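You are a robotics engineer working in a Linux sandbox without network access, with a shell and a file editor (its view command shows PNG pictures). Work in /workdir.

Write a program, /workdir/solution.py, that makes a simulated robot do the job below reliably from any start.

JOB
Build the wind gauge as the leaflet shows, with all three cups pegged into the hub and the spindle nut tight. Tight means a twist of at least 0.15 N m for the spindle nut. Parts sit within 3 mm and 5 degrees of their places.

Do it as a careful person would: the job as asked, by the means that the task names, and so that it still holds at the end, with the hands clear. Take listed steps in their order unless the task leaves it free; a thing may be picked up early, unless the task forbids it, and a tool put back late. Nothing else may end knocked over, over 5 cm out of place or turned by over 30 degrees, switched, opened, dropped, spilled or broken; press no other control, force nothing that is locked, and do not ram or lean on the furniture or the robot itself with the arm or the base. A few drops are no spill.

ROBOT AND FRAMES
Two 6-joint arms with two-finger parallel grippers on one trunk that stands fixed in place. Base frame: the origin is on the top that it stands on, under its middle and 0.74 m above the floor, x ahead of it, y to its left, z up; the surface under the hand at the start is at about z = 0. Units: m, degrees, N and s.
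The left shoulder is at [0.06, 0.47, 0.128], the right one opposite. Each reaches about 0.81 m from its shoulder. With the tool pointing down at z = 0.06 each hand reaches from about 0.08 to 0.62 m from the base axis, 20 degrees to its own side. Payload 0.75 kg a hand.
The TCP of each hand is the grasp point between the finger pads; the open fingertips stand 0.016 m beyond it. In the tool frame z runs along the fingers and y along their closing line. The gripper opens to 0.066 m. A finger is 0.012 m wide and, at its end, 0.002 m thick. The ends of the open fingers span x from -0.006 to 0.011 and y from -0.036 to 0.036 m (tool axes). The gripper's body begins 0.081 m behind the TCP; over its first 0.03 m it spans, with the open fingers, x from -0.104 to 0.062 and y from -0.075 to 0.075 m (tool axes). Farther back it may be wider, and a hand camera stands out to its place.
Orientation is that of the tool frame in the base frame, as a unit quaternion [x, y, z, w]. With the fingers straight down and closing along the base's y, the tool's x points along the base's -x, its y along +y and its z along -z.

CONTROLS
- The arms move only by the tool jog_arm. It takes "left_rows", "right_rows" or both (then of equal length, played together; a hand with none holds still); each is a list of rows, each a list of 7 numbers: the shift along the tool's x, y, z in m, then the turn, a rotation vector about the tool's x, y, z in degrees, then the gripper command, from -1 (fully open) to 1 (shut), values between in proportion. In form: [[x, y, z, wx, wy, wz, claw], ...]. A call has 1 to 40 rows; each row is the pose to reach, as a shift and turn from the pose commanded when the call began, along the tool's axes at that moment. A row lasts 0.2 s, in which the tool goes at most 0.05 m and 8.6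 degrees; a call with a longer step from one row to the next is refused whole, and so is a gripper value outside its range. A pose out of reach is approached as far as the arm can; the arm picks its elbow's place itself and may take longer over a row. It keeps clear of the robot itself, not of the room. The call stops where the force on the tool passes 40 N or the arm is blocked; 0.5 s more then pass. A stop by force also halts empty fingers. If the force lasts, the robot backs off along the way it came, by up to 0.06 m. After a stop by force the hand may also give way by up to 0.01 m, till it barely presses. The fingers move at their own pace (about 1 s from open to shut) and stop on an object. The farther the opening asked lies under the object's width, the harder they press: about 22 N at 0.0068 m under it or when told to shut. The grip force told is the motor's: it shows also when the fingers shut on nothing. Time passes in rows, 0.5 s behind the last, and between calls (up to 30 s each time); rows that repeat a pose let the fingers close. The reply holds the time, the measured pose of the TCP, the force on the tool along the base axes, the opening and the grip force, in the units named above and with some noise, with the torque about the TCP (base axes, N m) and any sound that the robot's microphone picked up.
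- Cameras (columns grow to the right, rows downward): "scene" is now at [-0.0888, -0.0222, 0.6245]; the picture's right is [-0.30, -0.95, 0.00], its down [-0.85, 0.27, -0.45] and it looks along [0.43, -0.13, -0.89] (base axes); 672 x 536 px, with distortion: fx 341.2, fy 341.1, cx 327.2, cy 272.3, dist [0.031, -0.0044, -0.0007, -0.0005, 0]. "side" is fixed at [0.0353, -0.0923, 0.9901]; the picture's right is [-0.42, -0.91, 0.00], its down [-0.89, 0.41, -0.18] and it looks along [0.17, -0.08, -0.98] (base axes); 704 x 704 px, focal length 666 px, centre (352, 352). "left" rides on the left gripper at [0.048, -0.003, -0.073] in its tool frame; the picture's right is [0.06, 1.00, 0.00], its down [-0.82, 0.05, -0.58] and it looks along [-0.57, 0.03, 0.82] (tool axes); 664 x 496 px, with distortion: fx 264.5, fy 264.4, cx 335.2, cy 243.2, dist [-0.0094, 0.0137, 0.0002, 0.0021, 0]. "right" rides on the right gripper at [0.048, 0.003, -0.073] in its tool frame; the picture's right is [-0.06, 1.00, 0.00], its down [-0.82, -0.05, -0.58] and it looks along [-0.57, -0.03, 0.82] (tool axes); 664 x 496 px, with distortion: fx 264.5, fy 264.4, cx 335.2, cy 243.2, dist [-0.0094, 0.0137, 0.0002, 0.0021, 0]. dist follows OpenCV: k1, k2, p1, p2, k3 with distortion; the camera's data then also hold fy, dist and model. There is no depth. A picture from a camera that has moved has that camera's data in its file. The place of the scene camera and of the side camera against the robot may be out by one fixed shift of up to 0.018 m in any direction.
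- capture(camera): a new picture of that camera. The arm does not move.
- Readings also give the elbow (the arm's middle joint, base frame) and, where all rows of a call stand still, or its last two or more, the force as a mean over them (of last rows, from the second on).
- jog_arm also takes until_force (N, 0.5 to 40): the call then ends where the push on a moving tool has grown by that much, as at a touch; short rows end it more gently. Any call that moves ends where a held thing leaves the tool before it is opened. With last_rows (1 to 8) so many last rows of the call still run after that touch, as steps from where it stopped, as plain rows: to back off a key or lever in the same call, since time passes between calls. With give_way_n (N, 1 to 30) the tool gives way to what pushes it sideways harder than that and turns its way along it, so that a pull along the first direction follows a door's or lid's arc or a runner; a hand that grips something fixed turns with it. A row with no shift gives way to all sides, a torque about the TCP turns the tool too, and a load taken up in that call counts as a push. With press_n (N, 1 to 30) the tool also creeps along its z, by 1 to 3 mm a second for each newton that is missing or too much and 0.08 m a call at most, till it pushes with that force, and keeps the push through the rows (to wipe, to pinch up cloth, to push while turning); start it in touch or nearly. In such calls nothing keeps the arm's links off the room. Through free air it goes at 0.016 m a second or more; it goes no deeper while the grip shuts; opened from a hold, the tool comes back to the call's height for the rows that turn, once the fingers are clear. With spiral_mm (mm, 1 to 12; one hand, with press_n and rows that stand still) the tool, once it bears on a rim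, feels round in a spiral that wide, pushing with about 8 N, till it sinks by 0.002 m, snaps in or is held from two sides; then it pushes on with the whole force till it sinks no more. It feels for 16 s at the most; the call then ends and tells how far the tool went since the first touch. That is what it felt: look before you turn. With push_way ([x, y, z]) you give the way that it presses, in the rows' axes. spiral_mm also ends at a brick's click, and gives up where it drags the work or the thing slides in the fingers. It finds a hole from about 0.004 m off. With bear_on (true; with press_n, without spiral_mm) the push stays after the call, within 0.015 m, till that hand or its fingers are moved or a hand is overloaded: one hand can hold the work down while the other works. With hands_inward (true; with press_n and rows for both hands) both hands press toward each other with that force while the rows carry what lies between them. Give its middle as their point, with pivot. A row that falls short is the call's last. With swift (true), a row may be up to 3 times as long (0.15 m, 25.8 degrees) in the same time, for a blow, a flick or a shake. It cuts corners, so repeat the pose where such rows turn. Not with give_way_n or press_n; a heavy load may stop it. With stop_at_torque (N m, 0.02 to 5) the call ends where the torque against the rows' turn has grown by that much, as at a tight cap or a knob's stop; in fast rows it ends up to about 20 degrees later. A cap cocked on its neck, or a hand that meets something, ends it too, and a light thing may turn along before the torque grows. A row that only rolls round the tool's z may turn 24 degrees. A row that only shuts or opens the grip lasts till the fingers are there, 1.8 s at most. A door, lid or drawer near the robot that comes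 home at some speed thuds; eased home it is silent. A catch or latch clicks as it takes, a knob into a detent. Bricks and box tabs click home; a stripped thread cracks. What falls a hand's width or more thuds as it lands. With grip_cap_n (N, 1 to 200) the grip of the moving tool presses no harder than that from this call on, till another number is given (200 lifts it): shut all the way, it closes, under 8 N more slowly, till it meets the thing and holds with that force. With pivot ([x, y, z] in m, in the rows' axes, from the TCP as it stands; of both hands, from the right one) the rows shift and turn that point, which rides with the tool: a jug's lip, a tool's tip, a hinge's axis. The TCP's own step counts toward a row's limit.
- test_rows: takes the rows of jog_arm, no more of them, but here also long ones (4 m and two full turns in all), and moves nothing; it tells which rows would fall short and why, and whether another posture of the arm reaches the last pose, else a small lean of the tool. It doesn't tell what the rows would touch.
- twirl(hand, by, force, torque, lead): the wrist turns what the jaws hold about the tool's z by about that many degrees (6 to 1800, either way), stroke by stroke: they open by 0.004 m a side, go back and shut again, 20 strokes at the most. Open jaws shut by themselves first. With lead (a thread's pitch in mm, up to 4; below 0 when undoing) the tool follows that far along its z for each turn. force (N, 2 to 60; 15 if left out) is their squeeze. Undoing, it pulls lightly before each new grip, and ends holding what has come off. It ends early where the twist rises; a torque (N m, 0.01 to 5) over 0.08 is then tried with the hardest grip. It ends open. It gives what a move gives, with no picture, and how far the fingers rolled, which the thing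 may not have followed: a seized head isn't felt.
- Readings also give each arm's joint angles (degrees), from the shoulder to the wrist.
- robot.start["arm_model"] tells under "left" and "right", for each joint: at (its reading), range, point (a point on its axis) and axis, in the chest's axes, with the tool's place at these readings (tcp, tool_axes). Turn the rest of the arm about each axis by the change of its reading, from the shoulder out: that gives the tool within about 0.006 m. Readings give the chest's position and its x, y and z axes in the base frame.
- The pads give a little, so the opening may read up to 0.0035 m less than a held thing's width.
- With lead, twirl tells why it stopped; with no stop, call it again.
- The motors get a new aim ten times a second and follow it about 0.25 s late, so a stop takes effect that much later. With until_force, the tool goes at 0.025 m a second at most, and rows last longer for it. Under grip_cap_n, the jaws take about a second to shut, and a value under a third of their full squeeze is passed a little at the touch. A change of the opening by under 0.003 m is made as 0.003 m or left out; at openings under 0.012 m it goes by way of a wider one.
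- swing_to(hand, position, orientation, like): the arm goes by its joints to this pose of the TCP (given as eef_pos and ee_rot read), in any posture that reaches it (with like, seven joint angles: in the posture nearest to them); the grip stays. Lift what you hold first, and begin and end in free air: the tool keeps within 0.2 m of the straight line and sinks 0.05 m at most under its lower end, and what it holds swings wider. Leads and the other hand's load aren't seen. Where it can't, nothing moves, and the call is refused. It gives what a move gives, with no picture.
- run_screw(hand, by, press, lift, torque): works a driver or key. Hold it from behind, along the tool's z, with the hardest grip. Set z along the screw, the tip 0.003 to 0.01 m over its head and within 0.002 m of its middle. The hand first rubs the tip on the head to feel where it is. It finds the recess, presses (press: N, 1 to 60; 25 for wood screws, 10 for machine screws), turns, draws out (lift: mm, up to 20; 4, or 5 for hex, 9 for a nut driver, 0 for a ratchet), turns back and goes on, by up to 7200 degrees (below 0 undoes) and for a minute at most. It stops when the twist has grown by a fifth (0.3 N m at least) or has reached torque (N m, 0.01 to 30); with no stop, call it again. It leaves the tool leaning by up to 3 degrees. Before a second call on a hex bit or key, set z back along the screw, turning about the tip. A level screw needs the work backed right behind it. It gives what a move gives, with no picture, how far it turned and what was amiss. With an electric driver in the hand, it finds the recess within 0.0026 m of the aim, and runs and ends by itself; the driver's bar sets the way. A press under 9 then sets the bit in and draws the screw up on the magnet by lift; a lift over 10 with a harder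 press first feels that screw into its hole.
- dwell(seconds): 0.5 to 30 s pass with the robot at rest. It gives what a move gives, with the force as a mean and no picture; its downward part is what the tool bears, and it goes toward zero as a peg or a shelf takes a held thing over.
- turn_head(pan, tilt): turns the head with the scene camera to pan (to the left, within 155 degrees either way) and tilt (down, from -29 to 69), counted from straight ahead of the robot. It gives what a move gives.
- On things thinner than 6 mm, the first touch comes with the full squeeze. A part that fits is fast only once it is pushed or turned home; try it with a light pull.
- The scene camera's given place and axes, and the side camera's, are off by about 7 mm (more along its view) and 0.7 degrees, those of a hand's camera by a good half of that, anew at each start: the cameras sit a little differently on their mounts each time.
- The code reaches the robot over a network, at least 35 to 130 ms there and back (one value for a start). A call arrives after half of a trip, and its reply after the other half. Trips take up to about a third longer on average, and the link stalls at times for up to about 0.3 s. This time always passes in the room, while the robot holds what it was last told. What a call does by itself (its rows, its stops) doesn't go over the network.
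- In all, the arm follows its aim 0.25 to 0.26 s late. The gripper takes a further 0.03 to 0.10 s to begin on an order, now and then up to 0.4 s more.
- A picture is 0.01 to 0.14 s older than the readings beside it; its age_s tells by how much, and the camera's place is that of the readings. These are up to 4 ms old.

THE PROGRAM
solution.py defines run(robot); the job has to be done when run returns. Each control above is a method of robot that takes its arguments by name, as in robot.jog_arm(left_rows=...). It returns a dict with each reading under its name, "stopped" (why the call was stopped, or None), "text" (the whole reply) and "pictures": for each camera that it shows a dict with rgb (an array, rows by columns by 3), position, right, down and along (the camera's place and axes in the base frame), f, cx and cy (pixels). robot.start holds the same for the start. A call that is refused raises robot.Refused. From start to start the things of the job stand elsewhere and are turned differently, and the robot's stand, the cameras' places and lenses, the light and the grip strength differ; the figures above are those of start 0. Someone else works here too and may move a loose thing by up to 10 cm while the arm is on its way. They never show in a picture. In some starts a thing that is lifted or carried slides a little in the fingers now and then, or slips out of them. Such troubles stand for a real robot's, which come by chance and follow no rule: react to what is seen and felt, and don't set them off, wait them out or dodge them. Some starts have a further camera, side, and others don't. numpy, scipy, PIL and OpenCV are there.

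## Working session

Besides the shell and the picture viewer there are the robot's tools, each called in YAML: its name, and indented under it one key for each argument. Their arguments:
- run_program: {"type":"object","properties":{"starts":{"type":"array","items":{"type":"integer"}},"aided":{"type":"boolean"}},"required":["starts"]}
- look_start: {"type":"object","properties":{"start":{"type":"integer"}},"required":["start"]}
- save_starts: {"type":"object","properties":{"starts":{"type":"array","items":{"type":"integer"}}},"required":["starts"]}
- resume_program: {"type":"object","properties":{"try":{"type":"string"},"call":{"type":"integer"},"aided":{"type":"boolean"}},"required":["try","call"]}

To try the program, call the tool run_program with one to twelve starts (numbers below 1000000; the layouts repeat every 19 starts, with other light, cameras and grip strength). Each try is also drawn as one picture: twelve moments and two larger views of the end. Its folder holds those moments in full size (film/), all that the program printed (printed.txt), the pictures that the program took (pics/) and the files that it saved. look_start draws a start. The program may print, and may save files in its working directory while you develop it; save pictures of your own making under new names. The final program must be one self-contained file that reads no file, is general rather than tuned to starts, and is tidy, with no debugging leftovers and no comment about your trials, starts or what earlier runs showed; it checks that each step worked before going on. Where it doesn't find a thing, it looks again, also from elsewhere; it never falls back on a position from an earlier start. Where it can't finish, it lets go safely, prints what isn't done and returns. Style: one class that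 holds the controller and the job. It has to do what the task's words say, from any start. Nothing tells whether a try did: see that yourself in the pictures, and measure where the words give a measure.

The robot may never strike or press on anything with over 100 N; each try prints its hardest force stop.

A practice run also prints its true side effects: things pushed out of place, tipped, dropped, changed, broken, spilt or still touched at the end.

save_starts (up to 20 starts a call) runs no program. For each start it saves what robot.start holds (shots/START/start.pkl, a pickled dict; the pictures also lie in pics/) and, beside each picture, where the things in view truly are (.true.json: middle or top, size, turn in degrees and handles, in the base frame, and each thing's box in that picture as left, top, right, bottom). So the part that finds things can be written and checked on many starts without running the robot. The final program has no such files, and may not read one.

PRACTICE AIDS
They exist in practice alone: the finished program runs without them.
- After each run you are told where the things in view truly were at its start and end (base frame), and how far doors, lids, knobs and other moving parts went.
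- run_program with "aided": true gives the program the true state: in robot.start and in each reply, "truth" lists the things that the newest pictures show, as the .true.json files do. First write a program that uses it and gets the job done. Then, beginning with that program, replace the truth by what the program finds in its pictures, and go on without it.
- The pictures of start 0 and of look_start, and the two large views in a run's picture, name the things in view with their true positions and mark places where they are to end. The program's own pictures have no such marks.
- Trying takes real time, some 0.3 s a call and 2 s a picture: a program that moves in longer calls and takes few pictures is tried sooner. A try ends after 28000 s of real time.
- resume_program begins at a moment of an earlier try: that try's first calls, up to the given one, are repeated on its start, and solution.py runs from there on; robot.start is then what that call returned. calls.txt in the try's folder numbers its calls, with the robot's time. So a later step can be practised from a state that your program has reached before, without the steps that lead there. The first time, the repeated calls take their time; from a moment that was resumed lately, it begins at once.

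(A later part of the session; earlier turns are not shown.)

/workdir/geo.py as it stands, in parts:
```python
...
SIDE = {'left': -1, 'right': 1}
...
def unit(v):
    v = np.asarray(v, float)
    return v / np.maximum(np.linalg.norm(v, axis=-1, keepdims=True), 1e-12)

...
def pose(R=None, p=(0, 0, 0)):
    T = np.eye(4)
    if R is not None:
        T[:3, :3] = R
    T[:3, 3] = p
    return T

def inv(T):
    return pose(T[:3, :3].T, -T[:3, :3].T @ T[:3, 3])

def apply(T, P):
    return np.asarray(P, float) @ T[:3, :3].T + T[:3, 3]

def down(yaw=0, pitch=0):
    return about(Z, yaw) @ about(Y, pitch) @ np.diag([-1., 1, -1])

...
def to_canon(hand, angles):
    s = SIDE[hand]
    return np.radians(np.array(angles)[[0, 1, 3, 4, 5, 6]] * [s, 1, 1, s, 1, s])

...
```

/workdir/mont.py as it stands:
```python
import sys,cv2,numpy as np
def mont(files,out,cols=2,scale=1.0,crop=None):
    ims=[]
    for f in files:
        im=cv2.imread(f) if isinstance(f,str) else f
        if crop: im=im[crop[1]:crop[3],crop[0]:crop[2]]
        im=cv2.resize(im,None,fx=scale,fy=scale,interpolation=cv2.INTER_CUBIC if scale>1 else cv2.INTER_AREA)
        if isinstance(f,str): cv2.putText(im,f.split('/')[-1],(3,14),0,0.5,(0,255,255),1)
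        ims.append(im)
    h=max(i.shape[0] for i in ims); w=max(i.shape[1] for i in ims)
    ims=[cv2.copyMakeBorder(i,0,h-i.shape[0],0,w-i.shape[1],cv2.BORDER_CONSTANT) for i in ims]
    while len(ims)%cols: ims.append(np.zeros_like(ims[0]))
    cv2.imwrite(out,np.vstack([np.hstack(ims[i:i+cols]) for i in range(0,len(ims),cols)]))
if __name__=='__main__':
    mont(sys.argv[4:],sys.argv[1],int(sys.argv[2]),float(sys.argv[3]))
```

run_program:
  starts: [0,5,4]
  aided: true

```text
start 0: the program ran to its end; ended at 119 s after 111 calls; force stops 0; side effects: none; picture: runs/004_start0/film.png
truly, at the start (base frame, m): ball bearing middle [0.23, -0.413, 0.007], turned 104.0 degrees; rotor hub middle [0.312, -0.266, 0.024], turned -89.0 degrees; wind cup middle [0.129, -0.029, 0.009], turned -35.0 degrees; wind cup middle [0.318, 0.162, 0.033], turned -91.0 degrees; wind cup middle [0.231, 0.132, 0.017], turned -99.0 degrees; rain cap middle [0.309, -0.184, 0.012], turned 102.0 degrees; spindle nut middle [0.162, -0.112, 0.007], turned -138.0 degrees; wind gauge foot middle [0.337, -0.05, 0.076], turned -90.0 degrees; wind gauge cup board middle [0.316, 0.168, 0.015], turned -91.0 degrees; wind gauge leaflet middle [0.603, -0.064, 0.133], turned -91.0 degrees; wind gauge hub board middle [0.317, -0.276, 0.012], turned -89.0 degrees
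truly, at the end (base frame, m): ball bearing middle [0.23, -0.413, 0.007], turned 104.0 degrees; rotor hub middle [0.312, -0.266, 0.024], turned -89.0 degrees; wind cup middle [0.129, -0.029, 0.009], turned -35.0 degrees; wind cup middle [0.318, 0.162, 0.033], turned -91.0 degrees; wind cup middle [0.231, 0.132, 0.017], turned -99.0 degrees; rain cap middle [0.309, -0.184, 0.012], turned 102.0 degrees; spindle nut middle [0.162, -0.112, 0.007], turned -138.0 degrees; wind gauge cup board middle [0.316, 0.168, 0.015], turned -91.0 degrees; wind gauge foot middle [0.337, -0.05, 0.076], turned -90.0 degrees; wind gauge hub board middle [0.317, -0.276, 0.012], turned -89.0 degrees; wind gauge leaflet middle [0.603, -0.064, 0.133], turned -91.0 degrees
.  0. 99. 57.] [ 0.  -1.7 -9.6]
right [0, 0, 0.2] [57. 31. 50.  0. 99. 12.] [ 0.6 -1.4 -9.7]
right [0, 0, 0.2] [ 57.  31.  50.   0.  99. -33.] [ 0.5 -1.7 -9.8]
right [0, 0, 0.2] [ 57.  31.  50.   0.  99. -78.] [ 0.8 -0.5 -9.8]
right [0, 0, 0.2] [  57.   31.   50.    0.   99. -123.] [  0.8  -0.3 -11.2]
right [0, 0, 0.2] [ 57.  31.  50.   0.  99. -33.] [ -0.1  -1.5 -10.8]
right [0, 0, 0.2] [57. 31. 50.  0. 99. 57.] [ 0.  -0.3 -9.3]
right [0, 0, 0.2] [ 57.  31.  50.   0.  99. 102.] [ -1.   -1.1 -10.6]
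right [-0.1, -0.1, 0.2] [61.  1. 94.  0. 85. 16.] [ 2.2 -0.1 -9.7]
right [-0.12, 0, 0.1] [70. 21. 86.  0. 73. 70.] [ 0.6 -5.5 -8. ]
right [-0.15, 0.08, 0.1] [ 76.  34.  64.   0.  82. 106.] [ 0.6 -4.1 -9.5]
right [-0.1, -0.15, 0.1] [ 57.  -1. 117.   0.  64.   7.] [-2.  -0.8 -7.7]
right [0.0, -0.2, 0.1] [ 38.   4. 110.   0.  66. -52.] [-4.5 -1.9 -5.7]
right [-0.1, -0.3, 0.1] [ 34. -22. 137.   0.  65. -36.] [-2.   0.4 -3.5]
right [0.1, -0.2, 0.12] [ 30.  17.  87.   0.  75. -90.] [-5.1 -0.6 -8. ]
right [0.0, -0.1, 0.2] [ 54.  24.  64. -12. 108. -38.] [-1.  -1.7 -7.4]
right [0.0, -0.07, 0.14] [ 42.   6. 104.  28.  52. -62.] [ -2.   -0.6 -12.5]
right [0.0, -0.1, 0.15] [ 44.   7. 147. -12. -64.  95.] [ 0.7 -0.3 -8.8]
right [0.0, -0.05, 0.14] [ 52.  13. 140.  -4. -63.  92.] [-1.  -3.9 -6.9]
right [-0.06, 0.0, 0.14] [ 68.  15. 137.  15. -62. -97.] [-3.6 -2.7 -8. ]
right [-0.1, -0.1, 0.22] [61.  1. 90.  0. 89.  6.] [ -2.3  -0.5 -13.4]
left [0, 0.2, 0.2] [-49.  13.  79.   0.  88.  41.] [-1.8  3.4 -8. ]
left [0, 0.2, 0.1] [-49.  16.  93.   0.  71.  41.] [ 0.   1.4 -3.7]
left [0.1, 0.2, 0.1] [-40.  30.  72.   0.  79.  80.] [-4.   2.3 -9.3]
left [-0.1, 0.3, 0.1] [-51.  -9. 125.   0.  64.  19.] [ 1.   1.9 -5.2]
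left [-0.15, 0.15, 0.1] [-71.  10. 102.   0.  68. -26.] [-0.6  5.8 -6.8]
left [-0.17, 0.1, 0.1] [-76.  18.  91.   0.  71. -76.] [ 0.2  5.3 -7.5]
left [-0.05, 0.12, 0.15] [-60.  14.  87.   0.  69.  -0.] [ -4.2   3.1 -18.9]
left [-0.02, 0.04, 0.17] [-62.  18.  82.   1.  50.  -3.] [  0.    5.1 -12.2]
no ik left [-0.02, 0.04, 0.17]
left [-0.05, 0.1, 0.2] [-62.  -2. 109.   3.  28.  -5.] [  0.7   0.4 -14.1]
left [0.0, 0.1, 0.16] [-54.  14. 131.   7. -55. -94.] [-2.2 -1.7 -4.4]
left [0.04, 0.03, 0.14] [-56.  27. 112.   6. -50. -94.] [ -0.1   4.8 -11.1]
left [-0.1, 0.1, 0.2] [-73.   1. 139. -17. -50. 101.] [  1.6  -0.1 -11.3]
left [-0.05, -0.02, 0.14] [-71.  28. 111. -14. -50.  99.] [ -4.2   2.5 -10.8]
left [-0.1, 0.15, 0.22] [-64.  10.  79.   0.  91.  -4.] [ -1.8   0.2 -14.2]

start 5: the program ran to its end; ended at 136 s after 114 calls; force stops 0; side effects: none; picture: runs/004_start5/film.png
truly, at the start (base frame, m): ball bearing middle [0.29, -0.168, 0.007], turned -16.0 degrees; rotor hub middle [0.282, -0.28, 0.024], turned -90.0 degrees; wind cup middle [0.199, 0.295, 0.01], turned 177.0 degrees; wind cup middle [0.278, 0.184, 0.033], turned -96.0 degrees; wind cup middle [0.133, 0.148, 0.015], turned -53.0 degrees; rain cap middle [0.401, 0.02, 0.006], turned 5.0 degrees; spindle nut middle [0.066, -0.112, 0.007], turned 179.0 degrees; wind gauge foot middle [0.287, -0.05, 0.076], turned -90.0 degrees; wind gauge cup board middle [0.277, 0.19, 0.015], turned -96.0 degrees; wind gauge leaflet middle [0.56, -0.046, 0.133], turned -89.0 degrees; wind gauge hub board middle [0.287, -0.29, 0.012], turned -90.0 degrees
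truly, at the end (base frame, m): ball bearing middle [0.29, -0.168, 0.007], turned -16.0 degrees; rotor hub middle [0.282, -0.28, 0.024], turned -90.0 degrees; wind cup middle [0.199, 0.295, 0.01], turned 177.0 degrees; wind cup middle [0.278, 0.184, 0.033], turned -96.0 degrees; wind cup middle [0.133, 0.148, 0.015], turned -53.0 degrees; rain cap middle [0.401, 0.02, 0.006], turned 5.0 degrees; spindle nut middle [0.066, -0.112, 0.007], turned 179.0 degrees; wind gauge cup board middle [0.277, 0.19, 0.015], turned -96.0 degrees; wind gauge foot middle [0.287, -0.05, 0.076], turned -90.0 degrees; wind gauge hub board middle [0.287, -0.29, 0.012], turned -90.0 degrees; wind gauge leaflet middle [0.56, -0.046, 0.133], turned -89.0 degrees
.2] [62. 24. 61.  0. 94. 17.] [-0.2 -1.  -9.1]
right [0, 0, 0.2] [ 62.  24.  61.   0.  94. -28.] [ 0.  -2.  -9.2]
right [0, 0, 0.2] [ 62.  24.  61.   0.  94. -73.] [ 0.3 -1.  -9.6]
right [0, 0, 0.2] [  62.   24.   61.    0.   94. -118.] [ 0.1 -0.9 -9.6]
right [0, 0, 0.2] [ 62.  24.  61.   0.  94. -28.] [-1.1 -1.7 -9.1]
right [0, 0, 0.2] [62. 24. 61.  0. 94. 62.] [-0.6 -0.7 -9.5]
right [0, 0, 0.2] [ 62.  24.  61.   0.  94. 107.] [-0.3 -0.2 -9.6]
right [-0.1, -0.1, 0.2] [68. -3. 98.  0. 84. 23.] [ 1.7  0.3 -8. ]
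right [-0.12, 0, 0.1] [76. 18. 91.  0. 71. 76.] [-0.7 -5.  -7.8]
right [-0.15, 0.08, 0.1] [ 81.  32.  67.   0.  80. 111.] [ -0.2  -4.5 -10. ]
right [-0.1, -0.15, 0.1] [ 65.  -6. 122.   0.  64.  15.] [-2.2 -0.6 -6. ]
right [0.0, -0.2, 0.1] [ 44.  -3. 118.   0.  64. -46.] [-3.9 -2.6 -5.7]
right [-0.1, -0.3, 0.1] [ 43. -31. 144.   0.  67. -27.] [-0.6 -0.4 -1.6]
right [0.1, -0.2, 0.12] [ 34.  10.  99.   0.  72. -86.] [-5.2 -0.6 -7. ]
right [0.0, -0.1, 0.2] [ 60.  18.  73. -10. 106. -32.] [-1.  -2.  -7.6]
right [0.0, -0.07, 0.14] [ 48.   0. 112.  27.  48. -57.] [ -2.2   0.2 -10.6]
right [0.0, -0.1, 0.15] [ 54.   3. 154.  -1. -66.  90.] [ 1.8 -1.1 -2.7]
right [0.0, -0.05, 0.14] [ 61.  10. 146.   7. -66.  87.] [-0.8 -3.9 -6.8]
right [-0.06, 0.0, 0.14] [  78.   13.  140.   26.  -65. -102.] [-2.  -3.2 -7.9]
right [-0.1, -0.1, 0.22] [68. -3. 95.  0. 88. 13.] [ -2.5  -0.5 -12.7]
left [0, 0.2, 0.2] [-55.   6.  87.   0.  86.  35.] [-1.1  3.9 -7.5]
left [0, 0.2, 0.1] [-55.  11. 101.   0.  68.  35.] [ 1.   2.  -2.6]
left [0.1, 0.2, 0.1] [-44.  22.  84.   0.  74.  76.] [-4.4  2.5 -8.6]
left [-0.1, 0.3, 0.1] [-60. -14. 130.   0.  64.  10.] [-0.1  1.6 -4.5]
left [-0.15, 0.15, 0.1] [-78.   8. 105.   0.  67. -33.] [ 0.6  4.8 -6.5]
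left [-0.17, 0.1, 0.1] [-82.  16.  93.   0.  71. -82.] [ 1.2  4.8 -7.3]
left [-0.05, 0.12, 0.15] [-67.  10.  93.   1.  67.  -7.] [ -3.8   3.3 -16.9]
left [-0.02, 0.04, 0.17] [-68.  14.  88.   5.  48. -11.] [  0.6   5.7 -11.4]
left [-0.02, 0.04, 0.17] [-68.  14.  88.   5.  48. 169.] [  0.9   3.8 -10.4]
left [-0.05, 0.1, 0.2] [-70.  -6. 113.  15.  29. -21.] [  2.2   1.1 -12.4]
left [0.0, 0.1, 0.16] [-63.  11. 136.  -3. -57. -88.] [-2.9 -1.1 -4.6]
left [0.04, 0.03, 0.14] [-62.  24. 119.  -3. -53. -88.] [ -3.9   2.  -10.4]
left [-0.1, 0.1, 0.2] [-84.  -1. 141. -30. -54. 109.] [  2.5  -0.5 -10. ]
left [-0.05, -0.02, 0.14] [-78.  26. 115. -23. -53. 104.] [ -2.6   3.2 -10.9]
left [-0.1, 0.15, 0.22] [-71.   6.  84.   0.  90. -11.] [ -2.7  -0.1 -14.9]

start 4: the program ran to its end; ended at 130 s after 114 calls; force stops 0; side effects: none; picture: runs/004_start4/film.png
truly, at the start (base frame, m): ball bearing middle [0.398, -0.479, 0.007], turned -78.0 degrees; rotor hub middle [0.332, -0.33, 0.024], turned -90.0 degrees; wind cup middle [0.15, -0.022, 0.009], turned -40.0 degrees; wind cup middle [0.339, 0.134, 0.033], turned -90.0 degrees; wind cup middle [0.275, 0.254, 0.009], turned 177.0 degrees; rain cap middle [0.419, -0.291, 0.014], turned 30.0 degrees; spindle nut middle [0.171, -0.196, 0.007], turned -179.0 degrees; wind gauge hub board middle [0.337, -0.34, 0.012], turned -90.0 degrees; wind gauge foot middle [0.337, -0.1, 0.076], turned -90.0 degrees; wind gauge cup board middle [0.337, 0.14, 0.015], turned -90.0 degrees; wind gauge leaflet middle [0.606, -0.117, 0.133], turned -88.0 degrees
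truly, at the end (base frame, m): ball bearing middle [0.398, -0.479, 0.007], turned -78.0 degrees; rotor hub middle [0.332, -0.33, 0.024], turned -90.0 degrees; wind cup middle [0.15, -0.022, 0.009], turned -40.0 degrees; wind cup middle [0.339, 0.134, 0.033], turned -90.0 degrees; wind cup middle [0.275, 0.254, 0.009], turned 177.0 degrees; rain cap middle [0.419, -0.291, 0.014], turned 30.0 degrees; spindle nut middle [0.171, -0.196, 0.007], turned -179.0 degrees; wind gauge cup board middle [0.337, 0.14, 0.015], turned -90.0 degrees; wind gauge foot middle [0.337, -0.1, 0.076], turned -90.0 degrees; wind gauge hub board middle [0.337, -0.34, 0.012], turned -90.0 degrees; wind gauge leaflet middle [0.606, -0.117, 0.133], turned -88.0 degrees
, 0, 0.2] [53. 21. 67.  0. 92.  8.] [ 0.3 -1.8 -9.1]
right [0, 0, 0.2] [ 53.  21.  67.   0.  92. -37.] [-0.6 -2.3 -9.2]
right [0, 0, 0.2] [ 53.  21.  67.   0.  92. -82.] [-0.4 -1.6 -9. ]
right [0, 0, 0.2] [  53.   21.   67.    0.   92. -127.] [ 0.4 -1.6 -9.2]
right [0, 0, 0.2] [ 53.  21.  67.   0.  92. -37.] [ 0.3 -2.  -9.1]
right [0, 0, 0.2] [53. 21. 67.  0. 92. 53.] [-0.7 -1.5 -9. ]
right [0, 0, 0.2] [53. 21. 67.  0. 92. 98.] [ 0.3 -0.9 -8.8]
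right [-0.1, -0.1, 0.2] [ 57.  -7. 103.   0.  84.  12.] [ 1.9  0.  -7.2]
right [-0.12, 0, 0.1] [67. 12. 99.  0. 69. 67.] [-0.5 -6.1 -6.6]
right [-0.15, 0.08, 0.1] [ 74.  24.  81.   0.  75. 104.] [ 0.2 -5.7 -8.3]
right [-0.1, -0.15, 0.1] [ 51.  -9. 125.   0.  64.   1.] [-2.  -0.1 -5.3]
right [0.0, -0.2, 0.1] [ 32.  -1. 117.   0.  64. -58.] [-4.7 -2.3 -5.4]
right [-0.1, -0.3, 0.1] [ 22. -27. 141.   0.  66. -48.] [-0.9  0.6 -2.2]
right [0.1, -0.2, 0.12] [ 24.  13.  94.   0.  73. -96.] [-4.  -3.9 -7.5]
right [0.0, -0.1, 0.2] [ 51.  16.  77. -13. 103. -40.] [-1.5 -2.3 -6.9]
right [0.0, -0.07, 0.14] [ 36.   1. 111.  30.  53. -70.] [ -2.3   0.5 -10. ]
right [0.0, -0.1, 0.15] [ 33.   3. 154. -24. -68.  99.] [-0.9  1.2 -2.4]
right [0.0, -0.05, 0.14] [ 44.   9. 147. -12. -67.  95.] [-1.4 -4.1 -7.1]
right [-0.06, 0.0, 0.14] [ 64.  10. 146.   9. -66. -94.] [-3.8 -2.4 -8.1]
right [-0.1, -0.1, 0.22] [57. -7. 99.  0. 87.  2.] [ -2.6  -0.6 -11.1]
left [0, 0.2, 0.2] [-53.  21.  67.   0.  92.  37.] [-2.3  1.7 -8.8]
left [0, 0.2, 0.1] [-53.  23.  82.   0.  74.  37.] [-1.1 -0.4 -4. ]
left [0.1, 0.2, 0.1] [-44.  37.  58.   0.  84.  76.] [ -3.4   3.  -10.8]
left [-0.1, 0.3, 0.1] [-57.  -1. 117.   0.  64.  13.] [ 0.2  1.8 -7. ]
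left [-0.15, 0.15, 0.1] [-73.  19.  89.   0.  72. -28.] [-1.   4.9 -8.4]
left [-0.17, 0.1, 0.1] [-77.  27.  76.   0.  77. -77.] [ 0.8  4.8 -9. ]
left [-0.05, 0.12, 0.15] [-63.  23.  74.   1.  73.  -4.] [ -3.3   2.7 -22. ]
left [-0.02, 0.04, 0.17] [-65.  27.  67.   3.  55.  -6.] [ -0.3   4.6 -13.7]
left [-0.02, 0.04, 0.17] [-65.  27.  67.   3.  55. 174.] [  0.8   3.6 -12.7]
left [-0.05, 0.1, 0.2] [-66.   6.  99.   8.  30. -11.] [  2.2   0.5 -16.3]
left [0.0, 0.1, 0.16] [-59.  19. 121.   1. -51. -91.] [-2.5 -1.1 -5.4]
left [0.04, 0.03, 0.14] [-59.  32. 102.   1. -44. -91.] [ -2.4   3.4 -13.4]
left [-0.1, 0.1, 0.2] [-75.   8. 129. -21. -48. 104.] [  2.   -1.1 -13.9]
left [-0.05, -0.02, 0.14] [-73.  34.  99. -19. -44. 104.] [ -3.2   2.4 -13.5]
left [-0.1, 0.15, 0.22] [-67.  20.  65.   0.  96.  -7.] [ -1.9  -0.3 -19.5]
```

```bash
cd /workdir
cat > t1.py <<'EOF'
import pickle,numpy as np,cv2
from mont import mont
ims=[]
for s in [0,4,5]:
    log=pickle.load(open(f'runs/004_start{s}/log.pkl','rb'))
    for h in ['left','right']:
        st=np.array([c['pictures'][h]['rgb'] for hh,T,r,c in log if hh==h])
        m=np.percentile(st,75,axis=0).astype(np.uint8)
        ims.append(m[...,::-1].copy())
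mont(ims,'v/a.png',3,1.0)
EOF
python3 t1.py
```

```text
(no output)
```

View /workdir/v/a.png

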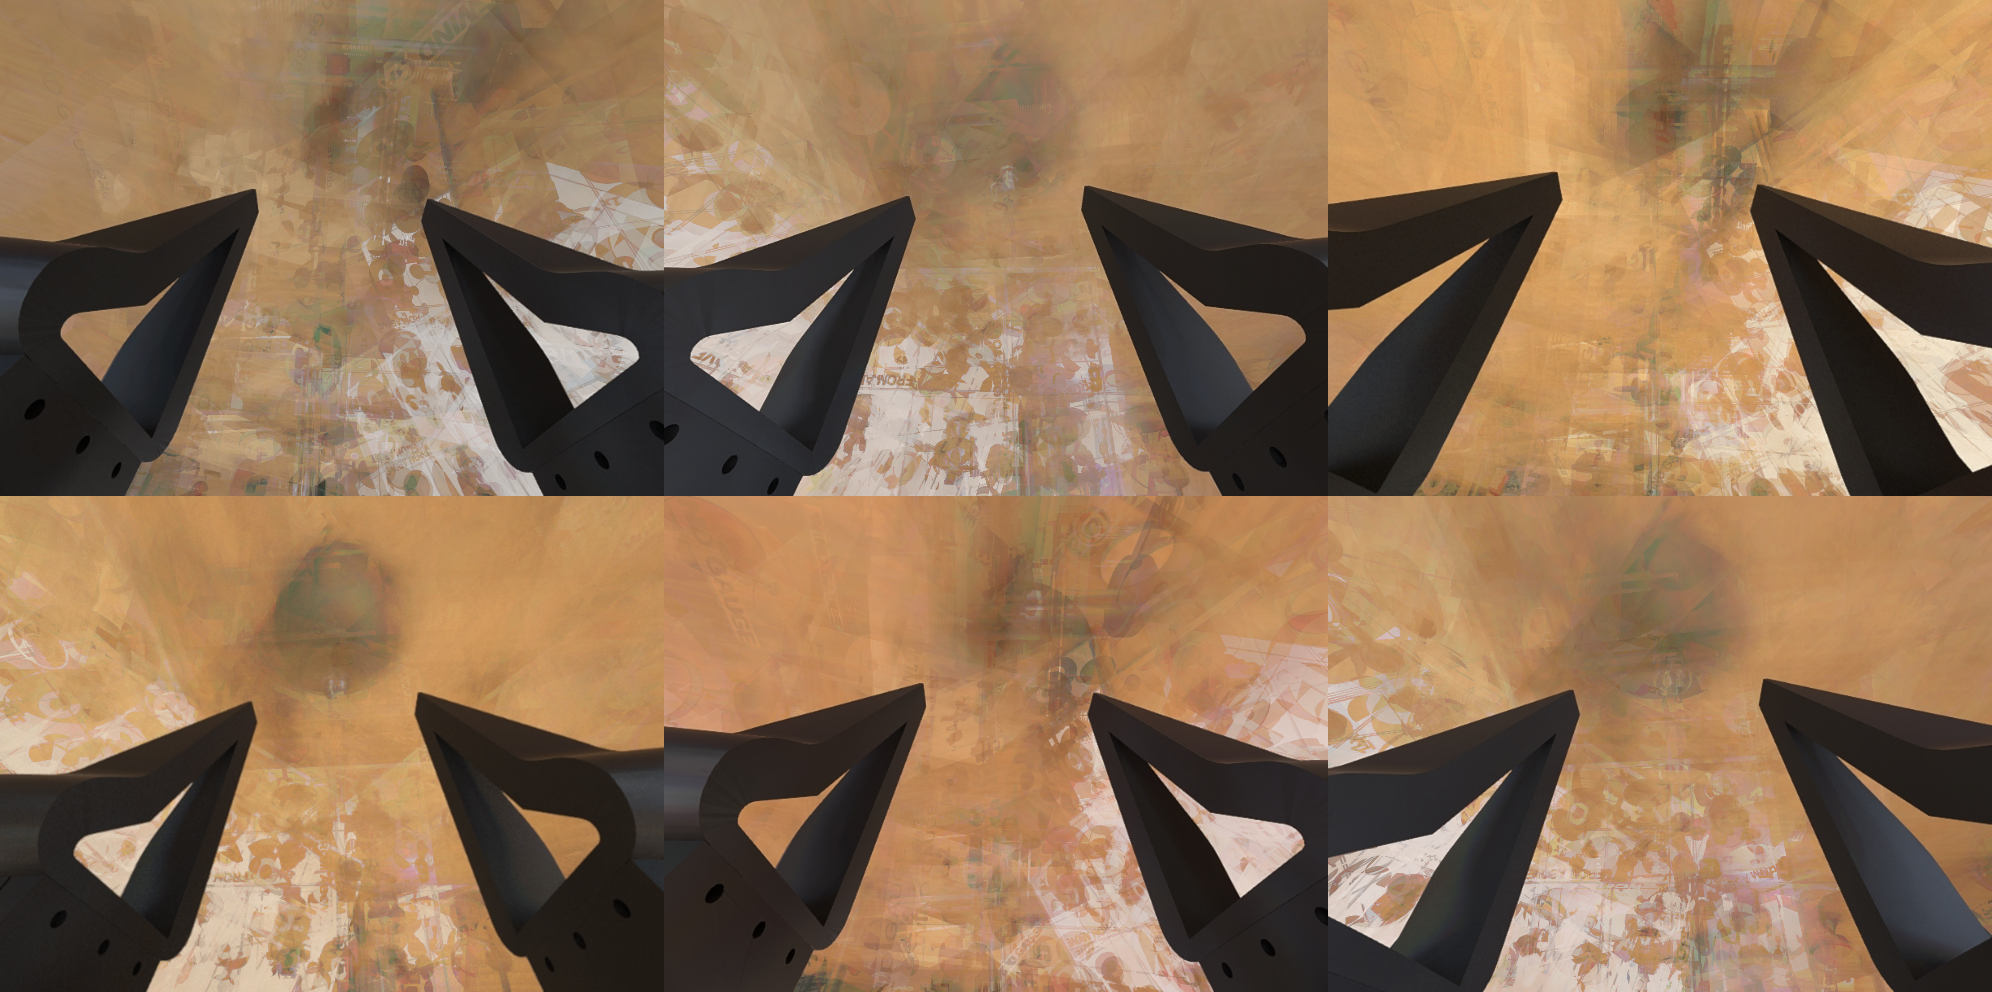

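```bash
cd /workdir; cat geo.py > solution.py; cat >> solution.py <<'EOF'
import pickle
def run(robot):
    log = []
    for h in SIDE:
        robot.swing_to(hand=h, position=[0.33, -0.42 * SIDE[h], 0.12], orientation=list(Rotation.from_matrix(down(-20 * SIDE[h], 30)).as_quat()))
    for c in [-1, -0.4, 0.3, 0.7, 1]:
        rows = [[0, 0, 0, 0, 0, 0, c]] * 8
        r = robot.jog_arm(left_rows=rows, right_rows=rows)
        print(c, r['left_grip_width'], r['right_grip_width'], r['left_grasp_force'])
        for h in SIDE:
            log.append((h, None, r, robot.capture(camera=h)))
    pickle.dump(log, open('log.pkl', 'wb'))
EOF
cat > vis.py <<'EOF'
from geo import *
from types import SimpleNamespace as Record
from scipy.ndimage import map_coordinates

def ring(r, z, n=48):
    a = (np.arange(n) + 0.5) * 2 * np.pi / n
    r = r / np.sqrt(np.cos(np.pi / n))
    return np.column_stack([r * np.cos(a), r * np.sin(a), np.full(n, float(z))])

def lathe(*profile, n=48):
    return np.vstack([ring(r, z, n) for r, z in profile])

def box(xs, ys, zs):
    return np.array([[x, y, z] for x in xs for y in ys for z in zs], float)

def make_shape(pieces, marks=()):
    """pieces: (points in mm, colour) of convex solids; marks: (closed loop, normal of its face, colour or None)."""
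    V, E, N, sharp, colours, planes = [], [], [], [], [], []
    base = 0
    for points, colour in pieces:
        hull = ConvexHull(points * 1e-3)
        n = hull.equations[:, :3]
        planes.append(np.unique(hull.equations.round(6), axis=0))
        for i, (face, others) in enumerate(zip(hull.simplices, hull.neighbors)):
            for j, k in enumerate(others):
                if k > i and n[i] @ n[k] < 0.99999 and colour:
                    E.append(np.delete(face, j) + base)
                    N.append((n[i], n[k]))
                    sharp.append(n[i] @ n[k] < 0.8)
                    colours.append(colour)
        V.append(points)
        base += len(points)
    for loop, normal, colour in marks:
        for i in range(len(loop)):
            E.append((base + i, base + (i + 1) % len(loop)))
            N.append((normal, normal))
            sharp.append(True)
            colours.append(colour or '')
        V.append(loop)
        base += len(loop)
    return Record(V=np.vstack(V) * 1e-3, E=np.array(E), N=np.array(N, float), sharp=np.array(sharp), colours=np.array(colours), planes=planes)

def hits(shape, eye, P, grow=0.0, upto=1.0):
    out = np.zeros(len(P), bool)
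    for planes in shape.planes:
        rate = (P - eye) @ planes[:, :3].T
        t = (grow - planes[:, :3] @ eye - planes[:, 3]) / np.where(np.abs(rate) < 1e-12, 1e-12, rate)
        enter = np.where(rate < 0, t, 0).max(1, initial=0)
        out |= enter < np.where(rate >= 0, t, upto).min(1, initial=upto)
    return out

def soft(x, at, width):
    return 1 / (1 + np.exp(np.clip((at - x) / width, -30, 30)))

def make_view(pic):
    rgb = pic['rgb'].astype(np.float32)
    a, b = np.log((rgb[..., 0] + 6) / (rgb[..., 1] + 6)), np.log((rgb[..., 1] + 6) / (rgb[..., 2] + 6))
    wood = (a > 0.12) & (a < 0.5) & (b > 0.25) & (b < 0.7) & (rgb[..., 1] > 70)
    if wood.mean() > 0.03:
        rgb = rgb * (np.float32([168, 124, 80]) / np.median(rgb[wood], axis=0))
    T = pose(Rotation.from_matrix(np.column_stack([pic['right'], pic['down'], pic['along']])).as_matrix(), pic['position'])
    K = np.array([[pic['f'], 0, pic['cx'] - 0.5], [0, pic.get('fy', pic['f']), pic['cy'] - 0.5], [0, 0, 1.0]])
    return Record(rgb=rgb, T=T, K=K, dist=np.array(pic.get('dist', np.zeros(5)), float))

def likeness(rgb, colour):
    r, g, b = np.moveaxis(np.log(np.maximum(rgb, 0) + 6), -1, 0)
    top = rgb.max(-1)
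    if colour == 'red':
        return soft(r - g - 0.7 * (g - b), 0.27, 0.04)
    if colour == 'green':
        return soft(g - r, 0.08, 0.04) * soft(g - b, 0.02, 0.03)
    if colour == 'white':
        return soft(b - r, -0.4, 0.04) * soft(top, 95, 8) * soft(r - g, -0.12, 0.03)
    if colour == 'black':
        return soft(-top, -80, 8) * soft(b - r, -0.45, 0.06) * soft(r - g, -0.2, 0.04)
    return np.full(top.shape, 0.5)

def project(view, P):
    z = np.maximum(P[..., 2], 1e-4)
    x, y = P[..., 0] / z, P[..., 1] / z
    k1, k2, p1, p2, k3 = view.dist
    r2 = np.minimum(x * x + y * y, 3.0)
    k = 1 + r2 * (k1 + r2 * (k2 + r2 * k3))
    xd = x * k + 2 * p1 * x * y + p2 * (r2 + 2 * x * x)
    yd = y * k + p1 * (r2 + 2 * y * y) + 2 * p2 * x * y
    return np.stack([view.K[0, 0] * xd + view.K[0, 2], view.K[1, 1] * yd + view.K[1, 2]], -1)

def rays(view, uv):
    xy = cv2.undistortPoints(np.asarray(uv, float).reshape(-1, 1, 2), view.K, view.dist).reshape(-1, 2)
    return np.column_stack([xy, np.ones(len(xy))])

def outline(view, shape, T, blockers=(), spacing=3.0):
    """Points on the edges that a camera sees of a shape whose pose in the camera's frame is T."""
    eye = inv(T)[:3, 3]
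    A, B = shape.V[shape.E[:, 0]], shape.V[shape.E[:, 1]]
    facing = np.einsum('ijk,ik->ij', shape.N, eye - A) > 0
    rim = facing[:, 0] != facing[:, 1]
    e = np.flatnonzero((rim | shape.sharp & facing[:, 0]) & (apply(T, A)[:, 2] > 0.01) & (apply(T, B)[:, 2] > 0.01))
    length = np.minimum(np.linalg.norm(project(view, apply(T, A[e])) - project(view, apply(T, B[e])), axis=1), 900)
    ends = np.cumsum(length)
    s = np.arange(spacing / 2, ends[-1] if len(e) else 0, spacing)
    i = np.searchsorted(ends, s)
    t, e = 1 - (ends[i] - s) / length[i], e[i]
    P = A[e] + t[:, None] * (B[e] - A[e])
    side = unit(np.cross(B[e] - A[e], P - eye))
    side *= np.where(np.sum(side * shape.N[e].sum(1), 1) * rim[e] < 0, -1, 1)[:, None]
    pixel = (np.linalg.norm(P - eye, axis=1) / view.K[0, 0])[:, None]
    uv = project(view, apply(T, P))
    h, w = view.rgb.shape[:2]
    ok = (uv.min(1) > 4) & (uv[:, 0] < w - 5) & (uv[:, 1] < h - 5) & ~hits(shape, eye, P, -1e-4)
    ok &= np.minimum(t, 1 - t) * length[i] > 1.5 * (length[i] > 12)
    for other, To, grow in blockers:
        M = inv(To) @ T
        ok &= ~hits(other, apply(M, eye), apply(M, P - 1.5 * grow * unit(P - eye)), grow)
    e, t, P, side, pixel, uv = e[ok], t[ok], P[ok], side[ok], pixel[ok], uv[ok]
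    along = unit(project(view, apply(T, P + 1e-5 * unit(B[e] - A[e]))) - uv)
    n = along[:, ::-1] * [1, -1]
    n *= np.sign(np.sum(n * (project(view, apply(T, P + 1e-5 * side)) - uv), 1))[:, None]
    outer = rim[e] & ~hits(shape, eye, P + 2 * pixel * side, upto=9.0)
    mark = np.all(shape.N[e, 0] == shape.N[e, 1], 1) & (shape.colours[e] != '')
    return Record(P=P, uv=uv, n=n, e=e, t=t, outer=outer | mark, colours=shape.colours[e])

def find_edges(view, line, reach):
    """How far along its normal each outline point finds its edge, and how clear that is."""
    s = np.arange(-reach - 3, reach + 3.1, 0.5)
    at = line.uv[:, None] + s[:, None] * line.n[:, None]
    sideways = line.n[:, None, ::-1] * [1, -1]
    c = 0
    for k in (-1, 0, 1):
        p = (at + k * sideways).astype(np.float32)
        c = c + cv2.remap(view.rgb, p[..., 0], p[..., 1], cv2.INTER_LINEAR, borderMode=cv2.BORDER_REPLICATE) / 3
    step = np.zeros(c.shape[:2])
    step[:, 2:-2] = np.linalg.norm(c[:, 4:] - c[:, :-4], axis=2)
    fine = np.zeros(c.shape[:2])
    fine[:, 1:-1] = np.linalg.norm(c[:, 2:] - c[:, :-2], axis=2)
    step = (step + fine) / 2
    fits = np.full(step.shape, 0.5)
    for colour in set(line.colours[line.outer]) - {'steel'}:
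        m = line.outer & (line.colours == colour)
        like = likeness(c[m], colour)
        fits[m] = np.roll(like, 4, 1) * (1 - 0.8 * np.roll(like, -4, 1))
    peak = (step >= np.roll(step, 1, 1)) & (step > np.roll(step, -1, 1)) & (np.abs(s) <= reach)
    clear = fits * step / (step + 25) * peak * (step > 5)
    best = np.argmax(clear * np.exp(-0.7 * (s / reach) ** 2), 1).clip(1, len(s) - 2)
    rows = np.arange(len(best))
    a, b, d = step[rows, best - 1], step[rows, best], step[rows, best + 1]
    return s[best] + 0.25 * (d - a) / np.maximum(2 * b - a - d, 1e-6), clear[rows, best]

def draw(view, items, scale=3, crop=None):
    im = np.clip(255 * (np.maximum(view.rgb[..., ::-1], 0) / 255) ** 0.7, 0, 255).astype(np.uint8)
    uv = np.vstack([l.uv for l in items])
    if crop is None:
        crop = np.r_[np.maximum(uv.min(0) - 20, 0), uv.max(0) + 20].astype(int)
    im = np.ascontiguousarray(im[crop[1]:crop[3], crop[0]:crop[2]])
    if scale > 20: scale = scale / max(im.shape[:2])
    im = cv2.resize(im, None, fx=scale, fy=scale, interpolation=cv2.INTER_CUBIC)
    for l in items:
        for p, o in zip(l.uv, l.outer):
            cv2.circle(im, tuple((((p - crop[:2] + 0.5) * scale - 0.5) * 16).astype(int)), 16, (0, 255, 255) if o else (255, 255, 0), -1, cv2.LINE_AA, 4)
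    return im
EOF
```

```text
(no output)
```

run_program:
  starts: [0,4]

```text
start 0: the program ran to its end; ended at 16 s after 17 calls; force stops 0; side effects: none; picture: runs/005_start0/film.png
truly, at the start (base frame, m): ball bearing middle [0.23, -0.413, 0.007], turned 104.0 degrees; rotor hub middle [0.312, -0.266, 0.024], turned -89.0 degrees; wind cup middle [0.129, -0.029, 0.009], turned -35.0 degrees; wind cup middle [0.318, 0.162, 0.033], turned -91.0 degrees; wind cup middle [0.231, 0.132, 0.017], turned -99.0 degrees; rain cap middle [0.309, -0.184, 0.012], turned 102.0 degrees; spindle nut middle [0.162, -0.112, 0.007], turned -138.0 degrees; wind gauge foot middle [0.337, -0.05, 0.076], turned -90.0 degrees; wind gauge cup board middle [0.316, 0.168, 0.015], turned -91.0 degrees; wind gauge leaflet middle [0.603, -0.064, 0.133], turned -91.0 degrees; wind gauge hub board middle [0.317, -0.276, 0.012], turned -89.0 degrees
truly, at the end (base frame, m): ball bearing middle [0.23, -0.413, 0.007], turned 104.0 degrees; rotor hub middle [0.312, -0.266, 0.024], turned -89.0 degrees; wind cup middle [0.129, -0.029, 0.009], turned -35.0 degrees; wind cup middle [0.318, 0.162, 0.033], turned -91.0 degrees; wind cup middle [0.231, 0.132, 0.017], turned -99.0 degrees; rain cap middle [0.309, -0.184, 0.012], turned 102.0 degrees; spindle nut middle [0.162, -0.112, 0.007], turned -138.0 degrees; wind gauge hub board middle [0.317, -0.276, 0.012], turned -89.0 degrees; wind gauge cup board middle [0.316, 0.168, 0.015], turned -91.0 degrees; wind gauge foot middle [0.337, -0.05, 0.076], turned -90.0 degrees; wind gauge leaflet middle [0.603, -0.064, 0.133], turned -91.0 degrees
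-1 0.066 0.066 0.1
-0.4 0.0461 0.0461 0.0
0.3 0.023 0.023 0.0
0.7 0.0101 0.0101 0.1
1 0.0 0.0 17.3

start 4: the program ran to its end; ended at 16 s after 17 calls; force stops 0; side effects: none; picture: runs/005_start4/film.png
truly, at the start (base frame, m): ball bearing middle [0.398, -0.479, 0.007], turned -78.0 degrees; rotor hub middle [0.332, -0.33, 0.024], turned -90.0 degrees; wind cup middle [0.15, -0.022, 0.009], turned -40.0 degrees; wind cup middle [0.339, 0.134, 0.033], turned -90.0 degrees; wind cup middle [0.275, 0.254, 0.009], turned 177.0 degrees; rain cap middle [0.419, -0.291, 0.014], turned 30.0 degrees; spindle nut middle [0.171, -0.196, 0.007], turned -179.0 degrees; wind gauge hub board middle [0.337, -0.34, 0.012], turned -90.0 degrees; wind gauge foot middle [0.337, -0.1, 0.076], turned -90.0 degrees; wind gauge cup board middle [0.337, 0.14, 0.015], turned -90.0 degrees; wind gauge leaflet middle [0.606, -0.117, 0.133], turned -88.0 degrees
truly, at the end (base frame, m): ball bearing middle [0.398, -0.479, 0.007], turned -78.0 degrees; rotor hub middle [0.332, -0.33, 0.024], turned -90.0 degrees; wind cup middle [0.15, -0.022, 0.009], turned -40.0 degrees; wind cup middle [0.339, 0.134, 0.033], turned -90.0 degrees; wind cup middle [0.275, 0.254, 0.009], turned 177.0 degrees; rain cap middle [0.419, -0.291, 0.014], turned 30.0 degrees; spindle nut middle [0.171, -0.196, 0.007], turned -179.0 degrees; wind gauge hub board middle [0.337, -0.34, 0.012], turned -90.0 degrees; wind gauge cup board middle [0.337, 0.14, 0.015], turned -90.0 degrees; wind gauge foot middle [0.337, -0.1, 0.076], turned -90.0 degrees; wind gauge leaflet middle [0.606, -0.117, 0.133], turned -88.0 degrees
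-1 0.066 0.066 0.2
-0.4 0.046 0.046 0.0
0.3 0.023 0.023 0.1
0.7 0.01 0.01 0.1
1 0.0 0.0 26.1
```

```bash
cd /workdir; cat > t1.py <<'EOF'
import pickle,numpy as np,cv2
from mont import mont
log=pickle.load(open(f'runs/005_start0/log.pkl','rb'))
ims=[(255*(c['pictures'][h]['rgb'][...,::-1]/255.)**0.55).astype(np.uint8) for h,T,r,c in log if h=='right']
mont(ims[:1]+ims[2:],'v/a.png',2,1.3)
EOF
python3 t1.py
```

```text
(no output)
```

View /workdir/v/a.png

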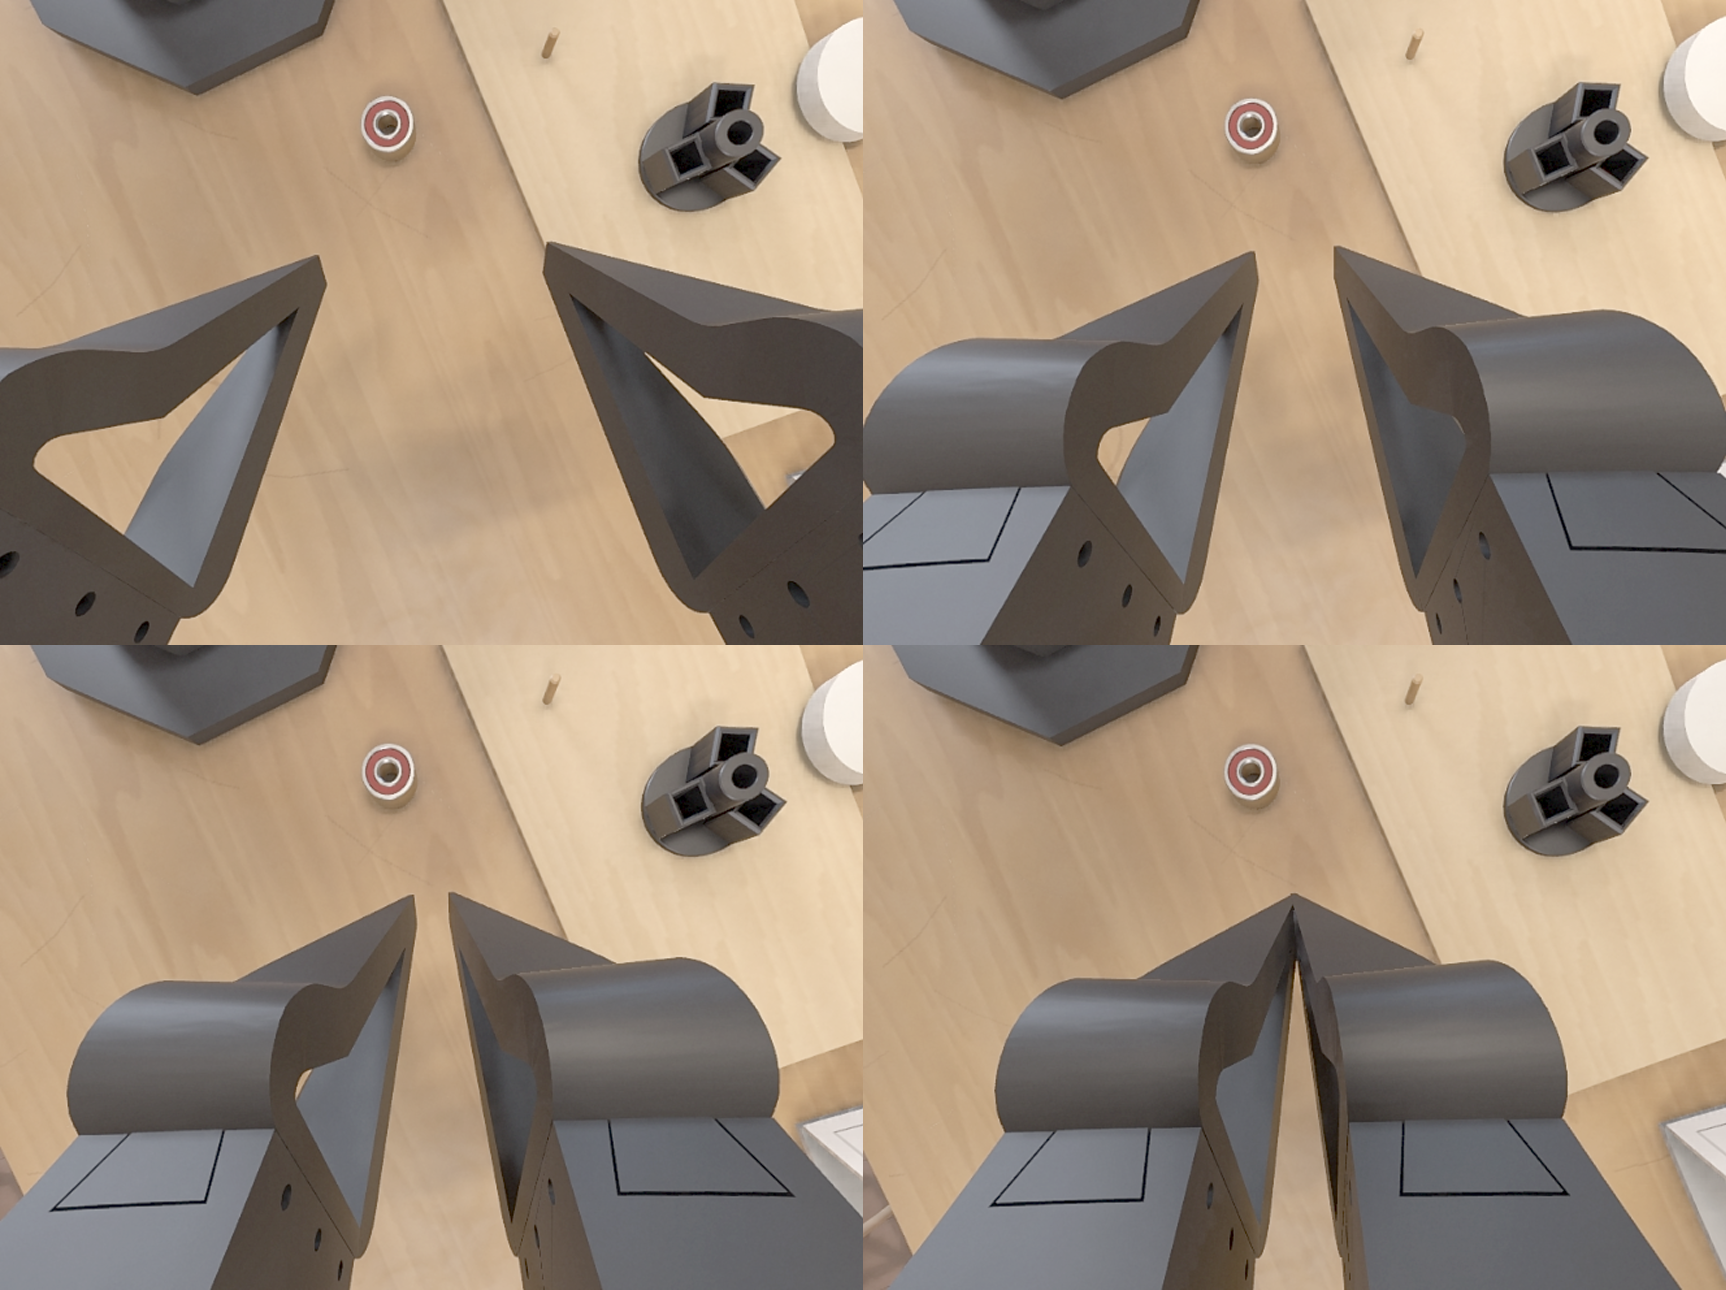

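```bash
cd /workdir; cat > t1.py <<'EOF'
from vis import *
import pickle
np.set_printoptions(precision=4,suppress=True,linewidth=200)
M={}
for h in SIDE:
    Ts=[]
    for s in range(19):
        st=pickle.load(open(f'shots/{s}/start.pkl','rb'))
        v=make_view(st['pictures'][h]); q=to_canon(h,st[h+'_joint angles'])
        Ts.append(inv(pose(Rotation.from_quat(st[h+'_ee_rot']).as_matrix(),st[h+'_eef_pos']))@v.T)
    Ts=np.array(Ts); R=Rotation.from_matrix(Ts[:,:3,:3]).mean()
    M[h]=pose(R.as_matrix(),Ts[:,:3,3].mean(0)); print(h,R.as_rotvec(),Ts[:,:3,3].mean(0),Ts[:,:3,3].std(0))
pickle.dump(M,open('mount.pkl','wb'))
log=pickle.load(open(f'runs/005_start0/log.pkl','rb'))
v=make_view(log[1][3]['pictures']['right'])
pts={'tipU':[(318,256),(391,252),(414,250)],'tipL':[(326,284),(395,278),(416,277)],'holec':[(163,417),(305,412),(348,411)],'knee':[(155,351),(268,343),(314,342)],'holeb':[(193,587),(320,586),(359,585)],'lowend':[(219,590),(331,590),(367,590)],'holeside':[(34,462),(235,455),(296,452)],'bump':[(None),(1063-863,440),(270,440)],'bumpout':[None,(0,440),(67,440)],'bumpouttop':[None,(115,338),(170,335)],'outer':[(50,350),(190,340),(238,335)]}
for k,p in pts.items():
    A=np.zeros((3,3));b=np.zeros(3)
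    for uv,w in zip(p,[0.066,0.023,0.0101]):
        if uv is None: continue
        d=M['right'][:3,:3]@unit(rays(v,(np.array(uv)+.5)/1.3-.5)[0]); o=M['right'][:3,3]+Y*w/2
        Q=np.eye(3)-np.outer(d,d);A+=Q;b+=Q@o
    print(k,(1000*np.linalg.solve(A,b)).round(1))
EOF
python3 t1.py
```

```text
left [-0.4899 -0.462   1.4595] [ 0.0477 -0.0028 -0.0728] [0.0003 0.0004 0.0001]
right [-0.4694 -0.4986  1.5747] [ 0.0476  0.0028 -0.0727] [0.0007 0.0009 0.0002]
tipU [ 6.6 -0.8 18.6]
tipL [-2.8 -1.  19.7]
holec [  8.3  -7.2 -39.7]
knee [ 11.4 -15.7 -27.3]
holeb [-20.   -8.8 -52. ]
lowend [-29.   -9.5 -49.8]
holeside [ 16.4  -8.6 -51.7]
bump [ 22.   -8.4 -54.1]
bumpout [ 20.9 -29.4 -52.2]
bumpouttop [ 25.1 -23.9 -41.9]
outer [ 18.1 -22.9 -33.9]
```

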